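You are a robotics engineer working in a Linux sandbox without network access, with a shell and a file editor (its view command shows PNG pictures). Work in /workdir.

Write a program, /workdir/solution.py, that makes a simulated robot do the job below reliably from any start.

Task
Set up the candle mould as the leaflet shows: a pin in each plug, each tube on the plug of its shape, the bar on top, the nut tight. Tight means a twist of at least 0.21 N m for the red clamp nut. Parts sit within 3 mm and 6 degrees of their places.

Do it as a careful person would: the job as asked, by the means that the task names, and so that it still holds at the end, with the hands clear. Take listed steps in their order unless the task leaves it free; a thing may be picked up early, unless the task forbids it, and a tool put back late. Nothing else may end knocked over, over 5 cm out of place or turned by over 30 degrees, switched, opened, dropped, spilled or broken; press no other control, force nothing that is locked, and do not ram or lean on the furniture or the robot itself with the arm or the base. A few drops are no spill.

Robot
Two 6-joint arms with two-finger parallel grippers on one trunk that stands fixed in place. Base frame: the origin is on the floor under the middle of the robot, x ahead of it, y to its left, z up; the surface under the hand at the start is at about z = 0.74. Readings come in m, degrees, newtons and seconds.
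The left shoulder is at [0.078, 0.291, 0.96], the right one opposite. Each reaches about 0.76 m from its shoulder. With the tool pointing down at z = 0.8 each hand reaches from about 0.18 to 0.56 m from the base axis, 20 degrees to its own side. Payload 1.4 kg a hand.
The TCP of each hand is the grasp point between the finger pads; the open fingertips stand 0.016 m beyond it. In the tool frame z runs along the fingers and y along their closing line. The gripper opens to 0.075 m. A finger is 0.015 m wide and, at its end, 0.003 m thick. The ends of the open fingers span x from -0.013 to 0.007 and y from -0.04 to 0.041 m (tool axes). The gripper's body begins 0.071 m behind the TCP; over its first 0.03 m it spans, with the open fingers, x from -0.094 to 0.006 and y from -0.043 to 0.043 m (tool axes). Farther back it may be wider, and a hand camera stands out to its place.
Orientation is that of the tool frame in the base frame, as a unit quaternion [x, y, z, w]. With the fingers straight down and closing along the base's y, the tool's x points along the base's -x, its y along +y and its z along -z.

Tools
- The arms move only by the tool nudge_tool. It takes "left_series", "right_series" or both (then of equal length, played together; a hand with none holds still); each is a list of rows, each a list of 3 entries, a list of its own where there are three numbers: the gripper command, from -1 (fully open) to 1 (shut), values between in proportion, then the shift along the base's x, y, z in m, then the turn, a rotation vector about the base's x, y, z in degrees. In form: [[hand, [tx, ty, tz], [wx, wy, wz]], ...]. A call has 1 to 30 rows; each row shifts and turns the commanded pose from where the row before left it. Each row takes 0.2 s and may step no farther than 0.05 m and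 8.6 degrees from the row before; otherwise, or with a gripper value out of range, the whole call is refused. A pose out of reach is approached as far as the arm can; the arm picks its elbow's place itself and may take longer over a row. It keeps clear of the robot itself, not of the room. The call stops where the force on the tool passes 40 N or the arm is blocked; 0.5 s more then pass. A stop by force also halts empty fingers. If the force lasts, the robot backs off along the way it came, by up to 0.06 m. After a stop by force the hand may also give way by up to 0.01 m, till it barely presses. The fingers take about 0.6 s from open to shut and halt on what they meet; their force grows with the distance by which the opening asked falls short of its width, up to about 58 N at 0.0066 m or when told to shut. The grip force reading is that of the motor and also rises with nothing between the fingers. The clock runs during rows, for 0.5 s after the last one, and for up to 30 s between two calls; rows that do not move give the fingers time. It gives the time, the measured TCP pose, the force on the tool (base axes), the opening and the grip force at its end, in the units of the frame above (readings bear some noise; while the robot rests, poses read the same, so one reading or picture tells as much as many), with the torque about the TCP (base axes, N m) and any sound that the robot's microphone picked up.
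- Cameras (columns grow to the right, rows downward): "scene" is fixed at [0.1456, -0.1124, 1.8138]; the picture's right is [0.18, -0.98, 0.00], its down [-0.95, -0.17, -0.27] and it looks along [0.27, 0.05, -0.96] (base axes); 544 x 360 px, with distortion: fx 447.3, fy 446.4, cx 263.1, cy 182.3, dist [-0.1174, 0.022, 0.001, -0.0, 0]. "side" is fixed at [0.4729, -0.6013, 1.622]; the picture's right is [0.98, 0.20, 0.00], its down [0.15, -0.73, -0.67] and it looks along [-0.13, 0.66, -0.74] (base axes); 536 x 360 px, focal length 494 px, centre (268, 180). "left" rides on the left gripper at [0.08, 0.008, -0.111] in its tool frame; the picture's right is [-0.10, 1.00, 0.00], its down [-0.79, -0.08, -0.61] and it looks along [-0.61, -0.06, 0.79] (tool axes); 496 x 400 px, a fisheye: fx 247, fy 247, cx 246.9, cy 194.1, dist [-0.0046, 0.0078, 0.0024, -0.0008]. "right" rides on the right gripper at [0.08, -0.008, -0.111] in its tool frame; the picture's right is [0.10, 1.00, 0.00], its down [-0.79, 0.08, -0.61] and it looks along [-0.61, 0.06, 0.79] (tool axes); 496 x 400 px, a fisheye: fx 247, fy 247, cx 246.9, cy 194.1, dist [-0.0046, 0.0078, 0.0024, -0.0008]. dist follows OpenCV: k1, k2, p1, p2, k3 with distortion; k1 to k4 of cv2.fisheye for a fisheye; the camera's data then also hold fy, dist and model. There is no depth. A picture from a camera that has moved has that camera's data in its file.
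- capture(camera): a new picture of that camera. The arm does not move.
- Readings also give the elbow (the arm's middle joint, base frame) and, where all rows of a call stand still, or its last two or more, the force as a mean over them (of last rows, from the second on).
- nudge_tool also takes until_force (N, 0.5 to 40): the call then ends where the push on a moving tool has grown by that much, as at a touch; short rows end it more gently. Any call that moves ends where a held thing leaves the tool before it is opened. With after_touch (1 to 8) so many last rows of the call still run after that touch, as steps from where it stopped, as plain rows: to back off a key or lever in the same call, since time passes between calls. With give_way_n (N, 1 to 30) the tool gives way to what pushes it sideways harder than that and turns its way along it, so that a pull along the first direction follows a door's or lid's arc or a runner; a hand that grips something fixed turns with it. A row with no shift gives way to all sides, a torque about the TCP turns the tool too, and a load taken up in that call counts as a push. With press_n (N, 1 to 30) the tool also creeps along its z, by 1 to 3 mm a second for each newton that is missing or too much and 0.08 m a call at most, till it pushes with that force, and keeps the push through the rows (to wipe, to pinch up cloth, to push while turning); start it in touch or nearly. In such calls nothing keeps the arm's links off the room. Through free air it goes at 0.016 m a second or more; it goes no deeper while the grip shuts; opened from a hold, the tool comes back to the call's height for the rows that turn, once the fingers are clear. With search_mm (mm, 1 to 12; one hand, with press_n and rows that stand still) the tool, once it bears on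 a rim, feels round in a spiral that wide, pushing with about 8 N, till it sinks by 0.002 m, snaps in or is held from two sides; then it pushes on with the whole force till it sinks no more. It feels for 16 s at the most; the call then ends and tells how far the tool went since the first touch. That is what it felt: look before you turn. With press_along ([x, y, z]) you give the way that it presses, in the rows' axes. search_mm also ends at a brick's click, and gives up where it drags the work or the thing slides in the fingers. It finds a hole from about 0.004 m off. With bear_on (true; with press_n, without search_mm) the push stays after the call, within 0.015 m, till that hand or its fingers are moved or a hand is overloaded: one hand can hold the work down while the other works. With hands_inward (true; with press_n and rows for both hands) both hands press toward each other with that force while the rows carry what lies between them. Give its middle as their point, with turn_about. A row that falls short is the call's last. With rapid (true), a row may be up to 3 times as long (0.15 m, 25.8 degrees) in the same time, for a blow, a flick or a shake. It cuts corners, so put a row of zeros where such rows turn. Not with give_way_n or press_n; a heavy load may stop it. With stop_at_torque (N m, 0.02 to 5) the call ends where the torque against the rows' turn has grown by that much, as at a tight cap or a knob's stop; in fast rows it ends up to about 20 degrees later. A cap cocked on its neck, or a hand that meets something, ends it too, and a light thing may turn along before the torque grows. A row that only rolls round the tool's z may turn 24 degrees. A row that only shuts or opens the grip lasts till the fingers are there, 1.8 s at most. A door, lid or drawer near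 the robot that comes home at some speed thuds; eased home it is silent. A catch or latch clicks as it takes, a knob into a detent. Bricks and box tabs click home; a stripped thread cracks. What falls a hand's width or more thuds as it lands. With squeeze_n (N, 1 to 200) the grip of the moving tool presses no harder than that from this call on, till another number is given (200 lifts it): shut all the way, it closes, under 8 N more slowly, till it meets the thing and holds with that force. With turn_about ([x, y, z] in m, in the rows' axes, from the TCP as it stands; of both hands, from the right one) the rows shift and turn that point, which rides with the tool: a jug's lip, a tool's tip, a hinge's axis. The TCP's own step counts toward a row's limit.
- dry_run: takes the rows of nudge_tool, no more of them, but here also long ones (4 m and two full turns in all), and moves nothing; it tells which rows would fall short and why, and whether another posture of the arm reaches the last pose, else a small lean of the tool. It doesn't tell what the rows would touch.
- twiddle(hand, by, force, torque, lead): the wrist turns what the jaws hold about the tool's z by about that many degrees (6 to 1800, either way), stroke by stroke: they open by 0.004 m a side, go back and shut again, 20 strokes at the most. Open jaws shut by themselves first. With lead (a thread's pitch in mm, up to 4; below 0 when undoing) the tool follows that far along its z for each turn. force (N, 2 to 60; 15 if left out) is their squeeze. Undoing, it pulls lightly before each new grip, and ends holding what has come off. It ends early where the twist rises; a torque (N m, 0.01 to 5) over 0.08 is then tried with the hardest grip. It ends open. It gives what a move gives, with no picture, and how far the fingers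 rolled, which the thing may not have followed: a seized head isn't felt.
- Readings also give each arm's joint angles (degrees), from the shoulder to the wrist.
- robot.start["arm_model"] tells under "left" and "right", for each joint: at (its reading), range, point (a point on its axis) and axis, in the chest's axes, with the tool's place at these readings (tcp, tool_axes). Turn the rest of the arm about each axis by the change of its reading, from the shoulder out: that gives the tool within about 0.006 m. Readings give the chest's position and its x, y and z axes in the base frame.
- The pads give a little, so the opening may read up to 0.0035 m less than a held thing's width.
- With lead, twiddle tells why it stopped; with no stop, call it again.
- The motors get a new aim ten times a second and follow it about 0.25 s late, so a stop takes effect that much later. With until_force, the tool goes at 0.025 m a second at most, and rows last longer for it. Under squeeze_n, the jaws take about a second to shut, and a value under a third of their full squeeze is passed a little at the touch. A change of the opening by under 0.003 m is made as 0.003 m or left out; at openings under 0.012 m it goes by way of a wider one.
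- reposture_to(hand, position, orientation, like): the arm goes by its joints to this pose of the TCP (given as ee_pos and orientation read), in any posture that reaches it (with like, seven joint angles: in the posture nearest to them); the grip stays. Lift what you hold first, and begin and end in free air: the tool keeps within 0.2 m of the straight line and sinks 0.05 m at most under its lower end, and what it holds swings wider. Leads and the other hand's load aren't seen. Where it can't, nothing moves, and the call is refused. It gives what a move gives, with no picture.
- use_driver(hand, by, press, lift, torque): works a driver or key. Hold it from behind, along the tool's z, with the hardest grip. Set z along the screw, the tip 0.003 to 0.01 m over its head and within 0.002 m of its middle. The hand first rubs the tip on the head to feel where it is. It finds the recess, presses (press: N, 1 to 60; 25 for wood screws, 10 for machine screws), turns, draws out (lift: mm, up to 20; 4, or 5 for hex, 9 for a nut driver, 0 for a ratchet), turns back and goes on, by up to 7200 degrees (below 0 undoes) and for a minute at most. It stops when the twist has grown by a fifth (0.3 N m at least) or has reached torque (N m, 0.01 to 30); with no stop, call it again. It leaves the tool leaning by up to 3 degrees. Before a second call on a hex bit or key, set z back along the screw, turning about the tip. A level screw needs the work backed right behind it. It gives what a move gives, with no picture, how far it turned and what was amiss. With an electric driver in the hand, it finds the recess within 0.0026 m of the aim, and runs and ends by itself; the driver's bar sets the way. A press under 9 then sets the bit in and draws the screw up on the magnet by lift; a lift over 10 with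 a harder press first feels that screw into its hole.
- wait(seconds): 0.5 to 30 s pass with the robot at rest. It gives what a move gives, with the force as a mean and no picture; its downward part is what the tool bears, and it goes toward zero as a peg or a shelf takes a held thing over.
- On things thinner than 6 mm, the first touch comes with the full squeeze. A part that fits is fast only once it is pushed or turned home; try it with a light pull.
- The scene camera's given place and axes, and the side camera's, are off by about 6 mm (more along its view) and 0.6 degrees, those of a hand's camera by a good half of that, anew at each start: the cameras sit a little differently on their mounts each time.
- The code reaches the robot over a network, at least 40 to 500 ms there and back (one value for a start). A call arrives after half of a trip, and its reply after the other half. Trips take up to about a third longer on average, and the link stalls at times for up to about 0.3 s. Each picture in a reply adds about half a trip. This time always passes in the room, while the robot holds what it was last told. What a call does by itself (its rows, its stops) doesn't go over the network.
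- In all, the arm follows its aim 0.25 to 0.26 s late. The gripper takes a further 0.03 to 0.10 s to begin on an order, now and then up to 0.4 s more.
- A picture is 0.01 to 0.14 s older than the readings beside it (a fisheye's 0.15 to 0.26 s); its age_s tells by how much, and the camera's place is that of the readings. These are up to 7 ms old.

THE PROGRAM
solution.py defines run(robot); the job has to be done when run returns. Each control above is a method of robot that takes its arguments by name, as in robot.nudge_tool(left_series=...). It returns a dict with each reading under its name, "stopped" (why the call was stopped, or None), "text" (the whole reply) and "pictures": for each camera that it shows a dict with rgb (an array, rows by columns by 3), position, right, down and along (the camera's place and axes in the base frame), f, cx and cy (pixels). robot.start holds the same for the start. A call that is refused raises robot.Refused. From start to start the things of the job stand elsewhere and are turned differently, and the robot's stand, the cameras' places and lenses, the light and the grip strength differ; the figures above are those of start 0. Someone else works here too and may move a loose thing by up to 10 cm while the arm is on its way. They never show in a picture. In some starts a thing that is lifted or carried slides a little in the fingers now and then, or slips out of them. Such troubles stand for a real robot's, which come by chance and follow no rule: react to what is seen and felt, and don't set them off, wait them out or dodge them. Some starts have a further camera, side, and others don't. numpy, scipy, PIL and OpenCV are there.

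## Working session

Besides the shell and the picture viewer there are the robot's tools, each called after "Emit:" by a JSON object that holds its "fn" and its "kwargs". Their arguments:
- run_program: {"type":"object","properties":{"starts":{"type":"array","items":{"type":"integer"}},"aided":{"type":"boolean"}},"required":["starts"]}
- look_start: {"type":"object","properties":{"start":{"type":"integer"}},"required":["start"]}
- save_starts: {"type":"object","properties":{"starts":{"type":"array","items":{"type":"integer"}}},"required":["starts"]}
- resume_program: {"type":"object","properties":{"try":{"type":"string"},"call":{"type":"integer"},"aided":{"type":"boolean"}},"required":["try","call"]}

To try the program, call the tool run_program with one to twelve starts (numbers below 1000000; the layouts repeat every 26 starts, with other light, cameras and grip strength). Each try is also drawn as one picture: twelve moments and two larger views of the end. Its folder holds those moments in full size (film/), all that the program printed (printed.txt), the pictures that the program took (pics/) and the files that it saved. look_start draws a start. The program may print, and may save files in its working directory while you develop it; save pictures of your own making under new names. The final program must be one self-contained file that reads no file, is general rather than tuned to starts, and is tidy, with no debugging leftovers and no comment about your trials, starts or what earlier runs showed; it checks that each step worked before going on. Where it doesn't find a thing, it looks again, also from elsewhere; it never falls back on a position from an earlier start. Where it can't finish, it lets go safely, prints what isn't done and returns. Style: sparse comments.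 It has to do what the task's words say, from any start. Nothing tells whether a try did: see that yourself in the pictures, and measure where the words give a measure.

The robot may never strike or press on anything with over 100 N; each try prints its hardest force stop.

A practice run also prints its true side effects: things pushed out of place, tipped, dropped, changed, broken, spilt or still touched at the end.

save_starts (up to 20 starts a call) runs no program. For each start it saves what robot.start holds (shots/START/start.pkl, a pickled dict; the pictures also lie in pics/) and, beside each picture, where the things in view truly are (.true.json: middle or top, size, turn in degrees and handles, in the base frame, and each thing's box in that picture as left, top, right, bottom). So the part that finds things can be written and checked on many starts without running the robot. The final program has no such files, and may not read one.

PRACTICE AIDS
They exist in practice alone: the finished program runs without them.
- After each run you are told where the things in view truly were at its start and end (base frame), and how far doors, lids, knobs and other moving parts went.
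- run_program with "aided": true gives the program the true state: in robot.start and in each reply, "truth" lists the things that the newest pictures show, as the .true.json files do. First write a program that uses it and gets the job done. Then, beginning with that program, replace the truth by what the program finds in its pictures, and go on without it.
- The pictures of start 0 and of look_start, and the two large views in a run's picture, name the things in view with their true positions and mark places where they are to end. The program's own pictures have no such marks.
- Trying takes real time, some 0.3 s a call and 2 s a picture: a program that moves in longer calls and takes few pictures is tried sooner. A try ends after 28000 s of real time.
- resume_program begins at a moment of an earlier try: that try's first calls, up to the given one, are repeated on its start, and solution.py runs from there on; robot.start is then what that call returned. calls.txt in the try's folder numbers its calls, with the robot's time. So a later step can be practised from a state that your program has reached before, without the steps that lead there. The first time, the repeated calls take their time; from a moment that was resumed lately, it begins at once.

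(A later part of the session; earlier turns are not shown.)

```bash
cd /workdir/dev; sed -n 205,235p p2.py; echo ......; cat p3.py
```

```text
    def gains(self, view):
        """The colour gains that make the grey plate look grey."""
        spots = [(x, y, self.PLATE) for x in (-0.125, -0.072, -0.015, 0.015, 0.072, 0.125) for y in (-0.033, 0.033)]
        uv = view.project(apply(self.T, spots))
        colours = sample(view.image, uv[view.shows(uv)] if view.shows(uv).any() else uv) + 1
        return np.clip(np.median(colours.mean(1, keepdims=True) / colours, 0), 0.85, 1.18)

    def likeness(self, plan):
        inner = np.vstack([plug.points[::3] - 0.005 * plug.normals[::3] + (x, 0)
                           for x, plug in zip(self.SEATS, self.PLUGS)])
        between = [(x, y) for x in (-0.072, 0, 0.072) for y in (-0.03, 0.03)]
        return plan.mean(redness, inner) * (1 - plan.mean(redness, between))


class Pin(Part):
    turns, best_tilt, squeeze, weight, sure = 0, 25, 200, 0.15, 0.3
    SIDE = ellipse(0.002, n=12)

    def __init__(self):
        super().__init__('pin', (0.002, 0.002), 0.09, 0.002)
        self.sunk, self.in_block = 0.0, True

    def play(self):
        return hinged(spread(0.3, (2, 2, 0.1)), UP * 0.009)

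    def pinches(self, tilt):
        return [(0.055, (-0.002, 0, 0.005), 0), (0.07, (-0.002, 0, 0.005), 0.5)]

    def edges(self, eye):
        rows = flanks(self.SIDE, self.sunk + 0.002, self.height - 0.002, eye, ANY, contrast=16)[-2:]
        across = unit(np.cross(UP, eye))
......


# ---------------------------------------------------------------- arms

class Chain:
    """Closed-form kinematics of one arm, in joint angles that are alike for both arms."""
    JOINTS = [0, 1, 3, 4, 5, 6]

    def __init__(self, start, side):
        model, chest = start['arm_model'][side], np.array(start['chest position'])
        mirror = np.sign(model['axis'][0][2])
        self.side = side
        self.sign, self.zero = np.array([mirror, 1, 1, 1, mirror, mirror]), rad([0, 0, 0, 0, 90, 0])
        self.limits = np.sort((rad(model['range'])[self.JOINTS].T - self.zero).T * self.sign[:, None])
        q, P = self.canonical(model['at']), np.array(model['point'])[self.JOINTS] + chest
        self.root = np.r_[P[0, :2], P[1, 2]]
        forearm, wrist = rot(2, -q[0]) @ (P[3] - P[2]), rot(2, q[0]) @ rot(1, q[1:4].sum())
        self.bend = q[1] + q[2] - np.arctan2(forearm[0], forearm[2])
        self.links = norm(P[1] - self.root), norm(P[2] - P[1]), norm(forearm), (P[4] - P[3]) @ wrist[:, 2]
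        self.tip = ((model['tcp'] + chest - P[3] - self.links[3] * wrist[:, 2])
                    @ wrist @ rot(0, q[4]) @ rot(2, q[5]))

    def canonical(self, degrees):
        return (rad(degrees)[self.JOINTS] - self.zero) * self.sign

    def frames(self, q):
        """The places of shoulder, elbow and the two wrist joints, and the tool's pose."""
        yaw, pitch = rot(2, q[..., 0]), np.cumsum(q[..., 1:4], -1) - (0, self.bend, 0)
        points = [self.root + self.links[0] * yaw[..., 0]]
        for k in range(3):
            R = yaw @ rot(1, pitch[..., k])
            points.append(points[-1] + self.links[k + 1] * R[..., 2])
        R = R @ rot(0, q[..., 4]) @ rot(2, q[..., 5])
        return points, pose(points[-1] + R @ self.tip, R)

    def fk(self, q):
        return self.frames(q)[1]

    def jacobian(self, q):
        return offset(self.fk(q + 1e-6 * np.eye(6)), self.fk(q)).T / 1e-6

    def ik(self, T):
        offset_, upper, fore, wrist = self.links
        w = apply(T, -self.tip) - self.root
        yaw = np.arctan2(w[..., 1], w[..., 0])
        L = rot(2, -yaw) @ T[..., :3, :3]
        pitch = np.arctan2(L[..., 0, 2], L[..., 2, 2]) % (2 * np.pi)
        r = np.hypot(w[..., 0], w[..., 1]) - offset_ - wrist * np.sin(pitch)
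        z = w[..., 2] - wrist * np.cos(pitch)
        fold = np.arccos(np.clip((r * r + z * z - upper ** 2 - fore ** 2) / (2 * upper * fore), -1, 1))
        lift = np.arctan2(r, z) - np.arctan2(fore * np.sin(fold), upper + fore * np.cos(fold))
        return np.stack([yaw, lift, fold + self.bend, pitch - lift - fold - self.bend,
                         -np.arcsin(np.clip(L[..., 1, 2], -1, 1)), np.arctan2(L[..., 1, 0], L[..., 1, 1])], -1)

    def margin(self, q):
        """Degrees to the nearest joint limit or to a stretched elbow."""
        limits = np.minimum(q - self.limits[:, 0], self.limits[:, 1] - q).min(-1)
        return np.degrees(np.minimum(limits, (q[..., 2] - self.bend - rad(8)) / 3))

    def weight(self, q):
        """The rough torque of the arm's own weight on each joint."""
        P, T = self.frames(q)
        centres = [(a + b) / 2 for a, b in zip(P, P[1:])] + [P[3] + T[..., :3, :3] @ (0.005, 0, 0.07)]
        yaw = rot(2, q[..., 0])
        axes = [yaw[..., 1]] * 3 + [(yaw @ rot(1, q[..., 1:4].sum(-1)))[..., 0]]
        torque = np.zeros(q.shape)
        for j, axis in enumerate(axes):
            lever = sum(force * (c - P[j]) for force, c in zip((11.8, 9.8, 5.9, 9.8)[j:], centres[j:]))
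            torque[..., j + 1] = lever[..., 0] * axis[..., 1] - lever[..., 1] * axis[..., 0]
        return torque

    def read(self, reply):
        """Joint angles from a reply, sharpened by its finer tool pose."""
        q = self.canonical(reply[self.side + '_joint angles'])
        T = pose(reply[self.side + '_ee_pos'], Rotation.from_quat(reply[self.side + '_orientation']).as_matrix())
        weights = np.repeat([4.0, 0.75], 3)
        J = self.jacobian(q) * weights[:, None]
        return q + np.linalg.solve(J.T @ J + np.eye(6), J.T @ (weights * offset(T, self.fk(q))))


class Fingers:
    """The gripper's shape in the tool frame."""
    OPEN, FACE, TIP = 0.075, 0.0057, 0.016
    DEPTHS = np.array([-0.071, -0.052, -0.042, -0.03, -0.015, -0.005, 0.005, 0.015])
    THICKNESS = np.array([0.0221, 0.0221, 0.0187, 0.0134, 0.0072, 0.0057, 0.0037, 0.0016])
    BACK = np.array([-0.075, -0.065, -0.056, -0.0448, -0.031, -0.022, -0.0138, -0.0036])

    def __init__(self, gap):
        self.gap = gap

    def edges(self, eye):
        rows, z = [], np.linspace(-0.05, 0.013, 24)
        for k in (-1, 1):
            outer = np.c_[0 * z + self.FACE, k * (self.gap / 2 + np.interp(z, self.DEPTHS, self.THICKNESS)), z]
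            inner = np.c_[np.interp(z, self.DEPTHS, self.BACK),
                          k * (self.gap / 2 + np.interp(z, (-0.03, -0.01, 0.005), (0.002, 0.0005, 0.0001))), z][8:]
            rows += [edges(P, unit(np.gradient(P, axis=0)), (0, side, 0), -BRIGHT, contrast=14)
                     for P, side in ((outer, k), (inner, -k))]
            rows.append(edges([(0.0034, k * (self.gap / 2 + 0.001), 0.0159)], (0, 1, 0), UP, -BRIGHT, 14, 3))
        return np.vstack(rows)

    def shell(self):
        for k in (-1, 1):
            rings = [[(self.FACE, k * (self.gap / 2 + t), z), (self.FACE, k * self.gap / 2, z), (x, k * self.gap / 2, z)]
                     for z, t, x in zip(self.DEPTHS, self.THICKNESS, self.BACK)]
            yield from (np.array(a + b) for a, b in zip(rings, rings[1:]))
        yield np.array([(x, y, z) for x in (0.006, -0.094) for y in (-0.062, 0, 0.062) for z in (-0.067, -0.13)])

    def balls(self):
        """Spheres that cover fingers, body and camera, as rows of middle and radius."""
        rows = []
        for z in (0.0142, 0.01, 0.005, -0.001, -0.008, -0.016, -0.026, -0.038, -0.052):
            r, back = max(np.interp(z, self.DEPTHS, self.THICKNESS) / 2, 0.0015), np.interp(z, self.DEPTHS, self.BACK)
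            count = int((self.FACE - back) / (r + 0.003)) + 1
            rows += [(x, k * (self.gap / 2 + r), z, r) for k in (-1, 1)
                     for x in np.linspace(back + r / 2, self.FACE + 0.001 - r, max(count, 2))]
        wide = max(0.028, self.gap / 2 + 0.004)
        rows += [(x, y, -0.085, 0.02) for x in (-0.01, -0.044, -0.078) for y in np.linspace(-wide, wide, 4)]
        rows += [(-0.044, 0, -0.12, 0.042), (0.015, 0, -0.115, 0.015), (0.045, 0, -0.12, 0.015), (0.085, 0, -0.118, 0.027)]
        return np.array(rows)


class Lead:
    """How far a command has to lead the joints, for their friction and for the weight in the hand.

    A Kalman filter learns a scale for each joint's friction, and that weight.
    """
    STIFFNESS = np.array([80, 80, 80, 10, 10, 10])
    IDLE, PER_TORQUE = rad([0.25, 0.34, 0.05, 0.18, 0.36, 0.34]), rad([0, 0.042, 0.08, 0.46, 0.45, 0])

    def __init__(self, chain):
        self.chain, self.state, self.cov = chain, np.r_[np.ones(6), 0.0], np.diag([0.12 ** 2] * 6 + [0])

    def carry(self, weight):
        self.cov[6], self.cov[:, 6] = 0, 0
        self.state[6], self.cov[6, 6] = weight, 0.25 ** 2 * (weight > 0)

    def terms(self, q, heading):
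        band = self.IDLE + self.PER_TORQUE * np.abs(self.chain.weight(q))
        return np.c_[np.diag(heading * band), self.chain.jacobian(q)[2] / self.STIFFNESS]

    def at(self, q, heading):
        return self.terms(q, heading) @ self.state

    def learn(self, q, heading, seen):
        H, back = self.terms(q, heading), np.linalg.inv(self.chain.jacobian(q))
        self.cov += np.diag([0.015 ** 2] * 6 + [0])
        S = H @ self.cov @ H.T + back @ spread(0.7, 0.13) @ back.T + rad(0.06) ** 2 * np.eye(6)
        miss = seen - H @ self.state
        gain = self.cov @ H.T @ np.linalg.inv(S) / max(1, miss @ np.linalg.solve(S, miss) / 10)
        self.state, self.cov = self.state + gain @ miss, self.cov - gain @ H @ self.cov


class Hand:
    """One arm with its camera. It corrects for joint friction and for errors in the joint readings."""
    PLAY = rad([0.17, 0.05, 0.04, 0.03, 0.05, 0.04])
    # Error terms: joint offsets, sag under load, the tool's seat and the shoulder's seat.
    USUAL = np.r_[np.zeros(6), rad([0, 0.02, 0.05, 0.25, 0.8, 0]), 0.0015, 0, 0.0015, np.zeros(9)]
    DOUBT = np.r_[rad([0.5, 1.2, 1.8, 2, 1.5, 2.8, 0, 0.05, 0.1, 0.25, 0.3, 0]), [0.0015] * 3, rad([0.3] * 3),
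                  0.007, 0.007, 0.001, rad([0, 0, 0.6])]

    def __init__(self, robot, side):
        self.robot, self.side, self.chain = robot, side, Chain(robot.start, side)
        self.reply, self.q = robot.start, self.chain.read(robot.start)
        self.aim, self.grip = self.chain.fk(self.q), -1.0
        self.lead, self.slack = Lead(self.chain), np.zeros(6)
        self.mount = inv(self.aim) @ View(robot.start['pictures'][side]).T
        self.errors, self.gains = self.USUAL, 1.0
        self.calibrated, self.load, self.hold = False, None, None

    @property
    def gap(self):
        return self.reply[self.side + '_finger_gap']

    @property
    def twist(self):
        return self.reply[self.side + '_wrist_torque'][2]

    @property
    def links(self):
        return self.q - self.PLAY * self.slack

    @property
    def T(self):
        return self.tool(self.links)

    def tool(self, q, errors=None):
        e = self.errors if errors is None else errors
        T = self.chain.fk(q + e[:6] + e[6:12] * self.chain.weight(q))
        return nudged(np.eye(4), e[18:]) @ T @ nudged(np.eye(4), e[12:18])

    def joints(self, T):
        e = self.errors
        q = self.chain.ik(inv(nudged(np.eye(4), e[18:])) @ T @ inv(nudged(np.eye(4), e[12:18]))) - e[:6]
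        return q - e[6:12] * self.chain.weight(q - e[6:12] * self.chain.weight(q))

    def balls(self, q, gap):
        """The middles and radii of spheres round gripper, forearm and load, at joint positions q."""
        rows, P = Fingers(gap).balls(), self.chain.frames(q)[0]
        if self.load is not None:
            cover = self.load.balls()
            rows = np.vstack([rows, np.c_[apply(self.hold, cover[:, :3]), cover[:, 3]]])
        arm = np.stack([P[1] + t * (P[2] - P[1]) for t in (0, 0.25, 0.5, 0.75, 1)] + [P[3]], -2)
        return np.concatenate([arm, apply(self.tool(q), rows[:, :3])], -2), np.r_[[0.045] * 6, rows[:, 3]]

    def shell(self):
        P, T = self.chain.frames(self.q)
        star = 0.06 * np.vstack([np.eye(3), -np.eye(3)])
        return ([np.vstack([a + star, b + star]) for a, b in zip(P, P[1:])]
                + [apply(T, points) for points in Fingers(self.gap).shell()]
                + [np.vstack([P[3], apply(T, self.mount[:3, 3]) + star / 2])])

    def row_to(self, aim):
        step = offset(aim, self.aim)
        shift, turn = step[:3].round(4), np.degrees(step[3:]).round(2)
        self.aim = nudged(self.aim, np.r_[shift, rad(turn)])
        return [self.grip, shift.tolist(), turn.tolist()]

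    def send(self, aims, **options):
        """Plays commanded poses, split into rows that the robot accepts."""
        poses, last = [], self.aim
        for aim in aims:
            step = offset(aim, last)
            n = int(max(norm(step[:3]) / 0.045, norm(step[3:]) / rad(8))) + 1
            poses += [nudged(last, step * (k + 1) / n) for k in range(n)]
            last = aim
        for k in range(0, len(poses), 30):
            before, rows = self.aim, [self.row_to(T) for T in poses[k:k + 30]]
            try:
                self.take(self.robot.nudge_tool(**{self.side + '_series': rows}, **options))
            except self.robot.Refused as reason:
                self.aim = before
                raise Trouble('a move was refused: %s' % reason)
            if self.reply['stopped'] or 'out of reach' in self.reply['text']:
                self.aim = self.chain.fk(self.q)
                return False
        return True

    def take(self, reply):
        q = self.chain.read(reply)
        self.slack = np.clip(self.slack + (q - self.q) / (2 * self.PLAY), -1, 1)
        self.reply, self.q = reply, q

    def follow(self, path, free=True, **options):
        """Runs through joint positions, each led by as much as friction will hold the joints back."""
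        last, slack, still = self.links, self.slack, rad(0.05)
        travel = np.array(path) - last
        first = travel[(np.abs(travel) > still).argmax(0), range(6)]
        heading = np.where(np.where(np.abs(first) > still, first, slack) < 0, -1, 1)
        aims = list(np.linspace(self.chain.ik(self.aim), self.q + self.lead.at(last, heading), 4)[1:3])
        for q in path:
            heading = np.where((last - q) * heading > still, -heading, heading)
            ahead = np.maximum((q - last) * heading, 0) * heading
            last, slack = last + ahead, np.clip(slack + ahead / self.PLAY, -1, 1)
            aims.append(q + self.PLAY * slack + self.lead.at(q, heading))
        aims = np.clip(aims, self.chain.limits[:, 0] + rad(0.3), self.chain.limits[:, 1] - rad(0.3))
        done = self.send(self.chain.fk(np.vstack([aims, aims[-1:]])), **options)
        if done and free and np.abs(travel).max() > rad(2):
            self.lead.learn(self.q, heading, self.chain.ik(self.aim) - self.q)
        return done

    def pushing(self, T, point, force):
        """The joint aims with which a point of the tool, held at T, exerts this force."""
        q = self.joints(T)
        wrench = np.r_[force, np.cross(T[:3, :3] @ point, force)]
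        return q + wrench @ self.chain.jacobian(q) / Lead.STIFFNESS

    def line(self, T, step=0.012, **options):
        """A straight move that slows down at its end."""
        d = offset(T, self.T)
        n = int(max(norm(d[:3]), 0.2 * norm(d[3:])) / step) + 1
        t = np.r_[np.arange(1, n) / n, 1 - 0.4 / n, 1 - 0.12 / n, 1][:, None]
        return self.follow(self.joints(nudged(self.T, d * t)), **options)

    def settle(self, T, tolerance, point=np.zeros(3), step=0.012):
        """Moves straight to T, and corrects till a point of the tool is within tolerance along the tool's axes."""
        for _ in range(4):
            if norm((apply(self.T, point) - apply(T, point)) * (1, 1, 0.6) @ T[:3, :3] / tolerance) < 1:
                break
            self.line(T, step)

    def set_gap(self, gap, **options):
        self.grip = float(np.clip(1 - 2 * gap / Fingers.OPEN, -1, 1))
        self.send([self.aim] * 2, **options)

    def carry(self, part):
        self.load = part
        self.lead.carry(part.weight if part else 0.0)

    def look(self):
        view = View(self.robot.capture(camera=self.side)['pictures'][self.side], self.gains)
        view.T = self.T @ self.mount
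        return view.without(apply(self.T, P) for P in Fingers(self.gap).shell())

    def find_fingers(self, views):
        """Corrects the camera's seat on the gripper by where it sees the open fingers."""
        view = copy.copy(views[0])
        view.T, view.blocked = self.mount, 0 * view.blocked
        view.image = np.mean([np.sqrt(64 * v.image) for v in views], 0)
        fit = Fit(view, Fingers(Fingers.OPEN), np.eye(4), hinged(spread(2.7, 0.25), view.eye),
                  reaches=(12, 10, 8, 6, 4, 3, 2, 2))
        if fit.quality > 0.4:
            self.mount = inv(fit.T) @ self.mount

    def calibrate(self, sightings, base):
        """Fits the error terms to sightings of the base: joints, the camera pose assumed, the fit."""
        Q, cameras, fits = zip(*sightings)
        Q, cameras, seen = np.array(Q), np.array(cameras), np.array([fit.T for fit in fits])
        sharpness = np.linalg.inv(np.linalg.cholesky([2 * fit.cov + spread(0.4, 0.08) for fit in fits]))

        def residuals(x):
            expected = cameras @ inv(self.tool(Q, self.USUAL + x * self.DOUBT) @ self.mount) @ base
            r = (sharpness @ offset(expected, seen)[..., None]).ravel()
            return np.r_[r / (1 + r * r / 9) ** 0.25, x]

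        result = least_squares(residuals, np.zeros(len(self.USUAL)))
        self.errors = self.USUAL + result.x * self.DOUBT
        return norm(result.fun[:6 * len(Q)].reshape(-1, 6), axis=1)
```

```bash
cd /workdir/dev; cat p4.py
```

```text
# ---------------------------------------------------------------- planning

TILTS = rad(np.r_[-20:56:5, 57.5:66:2.5])


def clearance(hand, q, gap, obstacles, floor=True):
    """The least distance between the arm at joint positions q and the things round it."""
    P, radii = hand.balls(q, gap)
    # Only the fingers and their load may come down to the table.
    headroom = P[..., 2] - TABLE - np.where(radii < 0.0125, -0.012, 0.007)
    trunk = np.maximum(np.maximum(P[..., 0] - 0.12, P[..., 2] - 0.98), np.abs(P[..., 1]) - 0.38)
    free = np.minimum(headroom, trunk) - radii if floor else np.ones(P.shape[:-1])
    for thing in obstacles:
        near = norm(P - thing.middle, axis=-1) - radii < norm(thing.half) + thing.height / 2 + 0.12
        near &= P[..., 2] - radii < thing.middle[2] + max(thing.height, 0.11) + 0.04
        free[near] = np.minimum(free[near], thing.distance(P[near]) - np.broadcast_to(radii, near.shape)[near])
    return free.min(-1)


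def pose_costs(hand, poses, lifts, gap, obstacles):
    """How awkward tool poses are, together with the way up from them; infinite where impossible."""
    q = hand.joints(np.stack([shifted(poses, UP * lift) for lift in lifts], 1))
    margin, cost = hand.chain.margin(q).min(1), np.full(len(poses), np.inf)
    for k in np.array_split(np.flatnonzero(margin > 2.5), 4):
        if len(k):
            room = clearance(hand, q[k], gap, obstacles).min(1)
            cost[k] = np.where(room > 0.001, 0.008 / np.maximum(room, 0.001), np.inf)
    return cost + 5 / np.maximum(margin, 1) + 0.25 * (q[:, 0, 4:] ** 2).sum(1)


class Grasp:
    """A hand, its pose G on a part, and the part's pose at the goal; the cost covers both ends."""

    def __init__(self, cost, hand, G, width, pinch, goal):
        self.cost, self.hand, self.G, self.width, self.pinch, self.goal = cost, hand, G, width, pinch, goal
        self.hold = inv(G)


def open_gap(width):
    return np.minimum(width + 0.016, Fingers.OPEN)


def parting_gap(width):
    return np.maximum(width + 0.007, 0.014)


def best_grasp(hand, part, goal, obstacles, rough=False):
    """The best way for one hand to bring a part to its goal.

    In a rough move a tube may be taken from any side, and may end turned in any way.
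    """
    askew = rough and isinstance(part, Tube)
    sides, turns = (rad(Part.sides), 0) if askew else (rad(part.sides), part.turns)
    turns = turns if part.seat is None else 1
    rise, sweep = (0.04, 0) if rough else (part.rise, part.sweep)
    options = [(tilt, *pinch) for tilt in TILTS for pinch in part.pinches(tilt)]
    tilts, heights, points, extras = map(np.array, zip(*options))
    G = pose(heights[:, None] * UP, tool_axes(sides[:, None], tilts)) @ pose(-points)
    widths = np.array([part.width(side) for side in sides]).round(3)
    take, put = np.zeros((2,) + G.shape[:2])
    for width in np.unique(widths):
        k, shape = widths == width, (-1, len(options))
        poses = G[k].reshape(-1, 4, 4)
        take[k] = pose_costs(hand, part.T @ poses, (0, 0.025, 0.05), open_gap(width), obstacles).reshape(shape)
        put[k] = pose_costs(hand, goal @ poses, (0, 0.025, rise), parting_gap(width), obstacles).reshape(shape)
    take += 60 * askew * (widths - widths.min())[:, None]
    put = np.mean([np.roll(put, k, 0) for k in range(sweep + 1)], 0)
    alike = np.cos((sides[:, None] - sides) * turns) > 0.999
    cost = (take[:, None] + put + np.where(alike, 0, np.inf)[..., None]
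            + extras + ((tilts - rad(part.best_tilt)) / rad(30)) ** 2)
    a, b, m = np.unravel_index(cost.argmin(), cost.shape)
    return Grasp(cost[a, b, m], hand, G[a, m], widths[a], points[m], goal @ flat(0, 0, sides[b] - sides[a], 0))


def joint_path(hand, corners):
    """Steps of one row each along straight lines in joint space, slower at both ends."""
    fine = np.vstack([np.linspace(a, b, 20) for a, b in zip(corners, corners[1:])])
    T = hand.chain.fk(fine)
    d = offset(T[1:], T[:-1])
    rows = np.r_[0, np.cumsum(np.max([norm(d[:, :3], axis=1) / 0.03, norm(d[:, 3:], axis=1) / rad(6.5),
                                      np.abs(np.diff(fine, axis=0)).max(1) / rad(7)], 0) + 1e-9)]
    t = np.linspace(0, 1, int(1.25 * rows[-1]) + 3)[1:]
    t = t - 0.75 * np.sin(2 * np.pi * t) / (2 * np.pi) * np.where(t < 0.5, 0.5, 1)
    return np.stack([np.interp(t * rows[-1], rows, column) for column in fine.T], 1), fine


def route(hand, goal, obstacles, room=0.025):
    """A path to the goal joints that passes over all loose parts, and higher or nearer if need be."""
    def via(q, up, back):
        T, (P, radii) = hand.tool(q), hand.balls(q, hand.gap)
        up += far * max(0, TABLE + 0.14 - (P[:, 2] - radii).min())
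        inward = unit((hand.chain.root - T[:3, 3]) * (1, 1, 0))
        q = hand.joints(shifted(T, UP * up + back * inward))
        return np.clip(q, hand.chain.limits[:, 0] + rad(3), hand.chain.limits[:, 1] - rad(3))

    ends = np.array([hand.links, goal])
    far = norm(np.diff(hand.tool(ends)[:, :2, 3], axis=0)) > 0.05
    allowed = np.minimum(clearance(hand, ends, hand.gap, obstacles) - 0.002, room)
    detours, best = [(0, 0), (0.04, 0), (0.08, 0), (0.06, 0.06), (0.13, 0.03), (0.12, 0.12)], (-np.inf, None)
    for first, second in sorted(((a, b) for a in detours for b in detours), key=np.sum):
        path, fine = joint_path(hand, [ends[0], via(ends[0], *first), via(goal, *second), goal])
        P = hand.chain.fk(fine)[:, :3, 3]
        wanted = np.minimum(room, (allowed + 0.15 * norm(P[:, None] - P[[0, -1]], axis=-1)).min(1))
        spare = (clearance(hand, fine, hand.gap, obstacles) - wanted).min()
        if spare >= 0:
            return path
        best = max(best, (spare, path), key=lambda option: option[0])
    if best[0] < -0.6 * room:
        raise Trouble('no free way for the %s arm' % hand.side)
    return best[1]


def viewpoints(hand, base, obstacles, count=6):
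    """Joint positions, as unlike each other as can be, from which the hand sees the whole base."""
    random, n = np.random.default_rng(0), 2500
    P = base.T[:3, 3] + random.uniform((-0.16, -0.14, 0.16), (0.0, 0.14, 0.22), (n, 3))
    azimuth = np.arctan2(*(P - hand.chain.root).T[1::-1]) + random.uniform(-0.7, 0.7, n)
    T = pose(P, tool_axes(azimuth, random.uniform(0, 0.8, n)) @ rot(2, random.uniform(-0.8, 0.8, n)))
    q = hand.joints(T)
    sight = unit(apply(inv(T @ hand.mount), apply(base.T, [(x, 0, base.PLATE) for x in (-0.135, 0, 0.135)])))
    q = q[(hand.chain.margin(q) > 5) & (sight[..., 2].min(1) > 0.7) & (sight[:, 1, 1] < -0.08)
          & (sight[..., 1].min(1) > -0.6)]
    q = q[clearance(hand, q, Fingers.OPEN, obstacles) > 0.04] if len(q) else q
    if len(q) < count:
        raise Trouble('the %s hand cannot look at the base' % hand.side)
    chosen = [q[norm(q - q.mean(0), axis=1).argmin()]]
    while len(chosen) < count:
        chosen.append(q[norm(q[:, None] - np.array(chosen), axis=-1).min(1).argmax()])
    tour = [chosen.pop(0)]
    while chosen:
        tour.append(chosen.pop(norm(chosen - tour[-1], axis=1).argmin()))
    return tour
```

```bash
cd /workdir/dev; sed -n 1,300p p5.py
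```

```text
# ---------------------------------------------------------------- the map of the kit

class Bench:
    """Where the parts are, and the pictures that tell it."""

    def __init__(self, robot):
        self.robot, self.hands = robot, [Hand(robot, side) for side in ('left', 'right')]
        self.base, self.leaflet, self.block, self.bar, self.nut = Base(), Leaflet(), Block(), Bar(), Nut()
        self.pins, self.tubes = [Pin() for _ in range(4)], make_tubes()
        self.parts = [self.base, self.leaflet, self.block, self.bar, self.nut] + self.pins + self.tubes
        self.scene_gains, self.scene_fix = 1.0, np.eye(4)
        for tube, x in zip(self.tubes, Base.SEATS):
            tube.place = pose((x, 0, Base.PLATE))
        self.bar.place = pose(UP * (Base.PLATE + self.tubes[0].height))
        self.nut.place = shifted(self.bar.place, UP * self.bar.height)

    def things(self, *excepted):
        excepted += tuple(hand.load for hand in self.hands)
        return [part for part in self.parts if part.T is not None and part not in excepted]

    def loose(self):
        return [part for part in self.things(self.base, self.leaflet) if part.seat is None and not part.in_block]

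    def scene(self):
        view = View(self.robot.capture(camera='scene')['pictures']['scene'], self.scene_gains)
        view.T = self.scene_fix @ view.T
        return view.without(shell for hand in self.hands for shell in hand.shell())

    def loads(self):
        return [shell for hand in self.hands if hand.load for shell in hand.load.at(hand.T @ hand.hold).shell()]

    def unhidden(self, view, part, T):
        """The view without what stands in front of the part."""
        reach = norm(T[:2, 3] - view.eye[:2])
        shells = [shell for thing in self.things(part, self.leaflet, self.base, self.block) for shell in thing.shell()
                  if norm(thing.T[:2, 3] - view.eye[:2]) < reach or (part is self.base and thing.seat is not None)]
        return view.without(shells + self.loads())

    def open_table(self, P):
        x, y, _ = np.moveaxis(apply(inv(self.base.T), P), -1, 0)
        on_leaflet = apply(inv(levelled(self.leaflet.T)), P)
        return (((np.abs(x) > 0.14) | (np.abs(y) > 0.045))
                & ((np.abs(on_leaflet[..., 0]) > 0.22) | (on_leaflet[..., 1] > 0)))

    def locate(self, view, part, middle, radius, quality=0.0):
        """Notes the part's pose on the table, if the view shows it within radius of middle."""
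        best = part.sure, None
        for score, T in detect(view, part, middle, radius, self.open_table, 3):
            if score > 0.3:
                fit = search(self.unhidden(view, part, T), part, T, spread((3, 3, 1), (0.3, 0.3, 4)), 600, 2)
                if fit.quality > quality and (score + fit.quality) / 2 > best[0]:
                    best = (score + fit.quality) / 2, fit.T
        if best[1] is not None:
            self.note(part, best[1])
        return best[1] is not None

    def track(self, view, part, least=0.55):
        """Updates a loose part's pose. True if it was seen, False if it is missing, None if it is hidden."""
        T = levelled(part.T)
        own = self.unhidden(view, part, T)
        share = len(visible_edges(own, part, T)) / len(part.edges(apply(inv(T), view.eye)))
        if share < least:
            return None
        fit = search(own, part, T, spread((3, 3, 1), (0.3, 0.3, 4)), 600, 2)
        if fit.quality < 0.5 and self.locate(view, part, T[:2, 3], 0.13, fit.quality + 0.1):
            return True
        if fit.quality > 0.4:
            self.note(part, fit.T)
            return True
        return False if share > 0.55 else None

    def note(self, part, T):
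        """Takes the pose T, or the one that looks the same and is nearest to the pose known so far."""
        if part.T is not None:
            turn, alike = yaw_of(inv(T) @ part.T), part.turns / (2 * np.pi)
            T = T @ flat(0, 0, np.round(turn * alike) / alike if alike else turn, 0)
        part.T, part.lost = T, False
        for other in self.parts:
            if part is self.base and other.seat is not None:
                other.T = T @ other.seat
            elif part is self.block and other.in_block:
                other.T, other.lost = T @ pose((Block.HOLES[self.pins.index(other)], 0, Block.HOLE_FLOOR)), False

    def find_base(self, view, middle, radius, cov):
        score, T = detect(view, self.base, middle, radius, count=1)[0]
        fit = max((search(view, self.base, T @ flat(0, 0, yaw, 0), cov) for yaw in (0, np.pi)),
                  key=lambda fit: fit.support)
        return fit.T if (score + fit.quality) / 2 > self.base.sure else None

    def survey(self):
        view, base = self.scene(), self.base
        T = self.find_base(view, (0.5, 0.0), 0.3, spread((3, 3, 6), (0.3, 0.3, 1.5)))
        if T is None:
            raise Trouble('the base was not found')
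        self.scene_gains, self.scene_fix = base.at(T).gains(view), levelled(T) @ inv(T)
        base.T = levelled(T)
        view = self.scene()
        usual = base.T @ pose((0, -0.135, 0.005), rot(0, Leaflet.LEAN))
        fit = search(view, self.leaflet, usual, spread((20, 15, 1), (1, 0.2, 5), base.T[:3, :3]), 6000)
        self.leaflet.T = fit.T if fit.quality > 0.45 else usual
        for part in self.tubes + [self.block, self.bar, self.nut]:
            self.locate(view, part, base.T[:2, 3], 0.42)

    def see_base(self, view):
        self.base.covered = [tube.seat is not None for tube in self.tubes]
        low, T = self.unhidden(view, self.base, self.base.T), levelled(self.base.T)
        cov = spread((2, 2, 0.8), (0.25, 0.25, 0.7))
        fit = Fit(low, self.base, T, cov)
        if fit.quality < 0.5 and fit.support > 25:
            fit = search(low, self.base, T, spread((6, 6, 0.8), (0.25, 0.25, 2.5)))
        seen = fit.quality > 0.35
        if seen:
            T, cov = fit.T, fit.cov + spread(0.2, 0.05)
        if any(self.base.covered):
            fit = Fit(view.without(self.loads() + list(self.nut.shell())), Crown(self.parts), T, cov)
            T, seen = fit.T if fit.quality > 0.35 else T, seen or fit.quality > 0.35
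        found = None if seen else self.find_base(low, T[:2, 3], 0.13, spread((3, 3, 0.8), (0.25, 0.25, 1.5)))
        self.note(self.base, T if found is None else found)
        if norm(offset(self.base.T, T) * (1, 1, 1, 0, 0, 0.1)) > 0.008:
            raise Trouble('the base was moved')

    def see_seated(self, view, part, rises=()):
        """Refines the pose of a part on the mould; tells whether it was seen there."""
        fit = scan(view, part, part.T, part.doubt, rises)
        if fit.quality > 0.35:
            part.T, part.seat, part.doubt = fit.T, inv(self.base.T) @ fit.T, fit.cov + part.play() / 50
        return fit.quality > 0.35

    def see_load(self, view, grasp):
        """Finds the load in the fingers: near to where it was gripped, or wherever it has slid."""
        hand, part, T = grasp.hand, grasp.hand.load, grasp.hand.T
        prior = T @ grasp.hold
        arm = apply(T, grasp.pinch) - prior[:3, 3]
        fit = scan(view, part, prior, hinged(spread((1.2, 0.5, 1.2), (0.6, 1.5, 0.6), T[:3, :3]), arm),
                   -np.arange(0.004, 0.031, 0.003))
        if fit.quality < 0.5 and not isinstance(part, Pin):
            wide = search(view, part, prior, hinged(spread((8, 0.5, 8), (0.6, 10, 0.6), T[:3, :3]), arm), 5000)
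            fit = wide if wide.merit > fit.merit + 5 else fit
        hand.hold = inv(T) @ fit.T if fit.quality > 0.3 else grasp.hold
        if fit.quality > 0.45 and norm(offset(hand.hold, grasp.hold) * (1, 1, 1, 0.06, 0.06, 0.06)) > 0.005:
            grasp.hold = hand.hold

    def free_spots(self, part, obstacles):
        """Bare places on the mat for a part, those with most room for the hand first."""
        yaws = rad(np.arange(0, 180, 15 if part is self.bar else 180))
        grid = np.meshgrid(np.arange(-0.26, 0.27, 0.02), np.arange(0.07, 0.3, 0.02), yaws)
        mat, cover = levelled(self.leaflet.T), part.balls()
        spots = mat @ flat(*(a.ravel() for a in grid), 0)
        rim = apply(spots, rectangle(*(part.half + 0.008), 0.015).points @ np.eye(2, 3))
        view = self.scene().without(part.shell())
        uv = view.project(rim)
        tint = unit(sample(view.image, uv))
        bare = (norm(tint - np.median(tint, (0, 1)), axis=-1) < 0.08) | ~view.shows(uv)
        x, y, _ = np.moveaxis(apply(inv(mat), rim), -1, 0)
        room = np.min([(thing.distance(apply(spots, cover[:, :3])) - cover[:, 3]).min(1)
                       for thing in self.things(part)], 0)
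        free = (bare.mean(1) > 0.75) & (np.abs(x).max(1) < 0.29) & (y.max(1) < 0.31) & (room > 0.015)
        middles = spots[:, :3, 3] + 0.02 * UP
        hand_room = np.min([thing.distance(middles) for thing in obstacles + self.things(part)], 0)
        reach = np.min([norm((middles - hand.chain.root)[:, :2], axis=1) for hand in self.hands], 0)
        merit = np.minimum(hand_room, 0.1) + np.minimum(room, 0.03) - 0.5 * np.abs(reach - 0.38)
        chosen = []
        for T in spots[free][np.argsort(-merit[free])]:
            if all(norm(offset(T, other) * (1, 1, 1, 0, 0, 0.1)) > 0.045 for other in chosen) and len(chosen) < 8:
                chosen.append(T)
        return chosen


# ---------------------------------------------------------------- moving parts about

class Cell(Bench):
    """The two hands at the bench. One works at a time, while the other is parked."""
    AWKWARD = 8

    def __init__(self, robot):
        super().__init__(robot)
        self.active, self.grasp = None, None

    def park(self, hand):
        out = np.sign(hand.chain.root[1])
        self.travel(hand, hand.joints(pose((0.23, 0.5 * out, 1.07), tool_axes(rad(50) * out, rad(25)))))
        self.active = None

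    def engage(self, hand):
        """Makes this hand (or none) the one at work."""
        if self.active not in (None, hand):
            self.park(self.active)
        self.active = hand

    def travel(self, hand, q, room=0.025):
        if not hand.follow(route(hand, q, self.things(), room)):
            raise Trouble('the %s arm was stopped on its way' % hand.side)

    def calibrate(self, hand):
        self.engage(hand)
        hand.set_gap(Fingers.OPEN)
        base, views, sightings = self.base, [], []
        for q in viewpoints(hand, base, self.things()):
            self.travel(hand, q, 0.04)
            views.append((hand.look(), hand.links))
        hand.find_fingers([view for view, _ in views])
        for view, q in views:
            view.T = hand.tool(q) @ hand.mount
            T = detect(view, base, base.T[:2, 3], 0.05, count=1)[0][1]
            T = T @ flat(0, 0, np.pi * (np.cos(yaw_of(T) - yaw_of(base.T)) < 0), 0)
            fit = search(view, base, T, spread(3, 1.5) if len(sightings) > 1 else spread(6, 3))
            fit = Fit(view, base, fit.T, spread(10, 5))
            if fit.quality > 0.45:
                sightings.append((q, view.T, fit))
                misfit = hand.calibrate(sightings, base.T)
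        if len(sightings) < 4 or np.median(misfit) > 4:
            raise Trouble('the %s arm could not be calibrated' % hand.side)
        hand.gains, hand.calibrated = base.gains(view), True

    def find(self, part):
        """Looks for a lost part: with the hand at work, from above, then from all round with each hand."""
        if self.active is not None and part.T is not None and self.locate(self.active.look(), part, part.T[:2, 3], 0.13):
            return
        self.engage(None)
        middle = self.base.T[:2, 3]
        if self.locate(self.scene(), part, middle, 0.42):
            return
        for hand in self.hands:
            for q in viewpoints(hand, self.base, self.things()):
                self.engage(hand)
                self.travel(hand, q, 0.04)
                if self.locate(hand.look(), part, middle, 0.36):
                    return
        raise Trouble('the %s was not found' % part.name)

    def choose(self, part, goal, obstacles, rough=False):
        grasps = [best_grasp(hand, part, goal, obstacles, rough) for hand in self.hands]
        return min(grasps, key=lambda grasp: grasp.cost + 0.6 * (grasp.hand is not self.active))

    def sight(self, hand, part, around=0.22):
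        """Looks at a part that is about to be gripped, and at its neighbours. Tells whether all stayed."""
        view, target, stayed = hand.look(), self.block if part.in_block else part, True
        if part.seat is not None:
            self.see_base(view)
            self.see_seated(view, part)
            return True
        for thing in self.loose():
            if thing is target or norm(thing.middle - part.middle) < around:
                before, seen = thing.T, self.track(view, thing, 0.15 if thing is target else 0.55)
                change = offset(thing.T, before)
                stayed &= norm(change[:3]) < 0.012 and abs(change[5]) < rad(10)
                if thing is target and seen is False:
                    thing.lost = True
                    raise Trouble('the %s is not where it was' % thing.name)
        if part.in_block:
            part.sunk = self.block.height - Block.HOLE_FLOOR
            part.T = search(view, part, part.T, hinged(spread((1, 1, 0.7), (1.6, 1.6, 0.1)), 0.009 * UP), 800, 2).T
        return stayed

    def approach(self, part, goal, rough=False):
        """Brings an open hand to just above a part, and follows the part if it is moved meanwhile."""
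        for _ in range(4):
            grasp = self.choose(part, goal, self.things(part), rough)
            if grasp.cost == np.inf:
                raise Trouble('there is no grasp for the %s' % part.name)
            hand, clear = grasp.hand, part.height - apply(grasp.G, UP * Fingers.TIP)[2] + 0.012
            grasp.goal = inv(self.base.T) @ grasp.goal
            self.engage(hand)
            hand.set_gap(open_gap(grasp.width))
            self.travel(hand, hand.joints(shifted(part.T @ grasp.G, UP * max(clear + 0.015, 0.05))))
            if self.sight(hand, part):
                hand.settle(shifted(part.T @ grasp.G, UP * clear), 0.004)
                if self.sight(hand, part):
                    hand.settle(shifted(part.T @ grasp.G, UP * clear), 0.002, grasp.pinch)
                    return grasp
        raise Trouble('the %s does not stay put' % part.name)

    def seize(self, part, grasp):
        """Comes down round a part, makes sure that it is still there, and grips it."""
        hand = grasp.hand
        for _ in range(3):
            hand.settle(part.T @ grasp.G, 0.0012, grasp.pinch, 0.008)
            stayed = self.sight(hand, part, 0)
            miss = apply(inv(hand.T) @ part.T @ grasp.G, grasp.pinch) - grasp.pinch
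            if not stayed or norm(miss) < 0.0045:
                break
        if not stayed or norm(miss) > 0.006:
            raise Trouble('the %s is not between the fingers' % part.name)
        hand.set_gap(0, squeeze_n=part.squeeze)
        if not self.grips(hand, part) or hand.gap > grasp.width + 0.004:
            raise Trouble('the fingers missed the %s' % part.name)
        hand.hold = grasp.hold = pose(miss * (1, 0, 1)) @ grasp.hold

    def pick(self, part, goal, rough=False):
        grasp = self.approach(part, goal, rough)
        hand = grasp.hand
        self.seize(part, grasp)
        self.grasp, grasp.origin = grasp, part.T
        part.in_block, part.seat, part.sunk = False, None, 0.0
        hand.carry(part)
        hand.line(shifted(hand.T, 0.03 * part.T[:3, 2]), 0.006, free=False)
        if self.grips(hand, part):
            hand.line(shifted(hand.T, 0.02 * UP))
```

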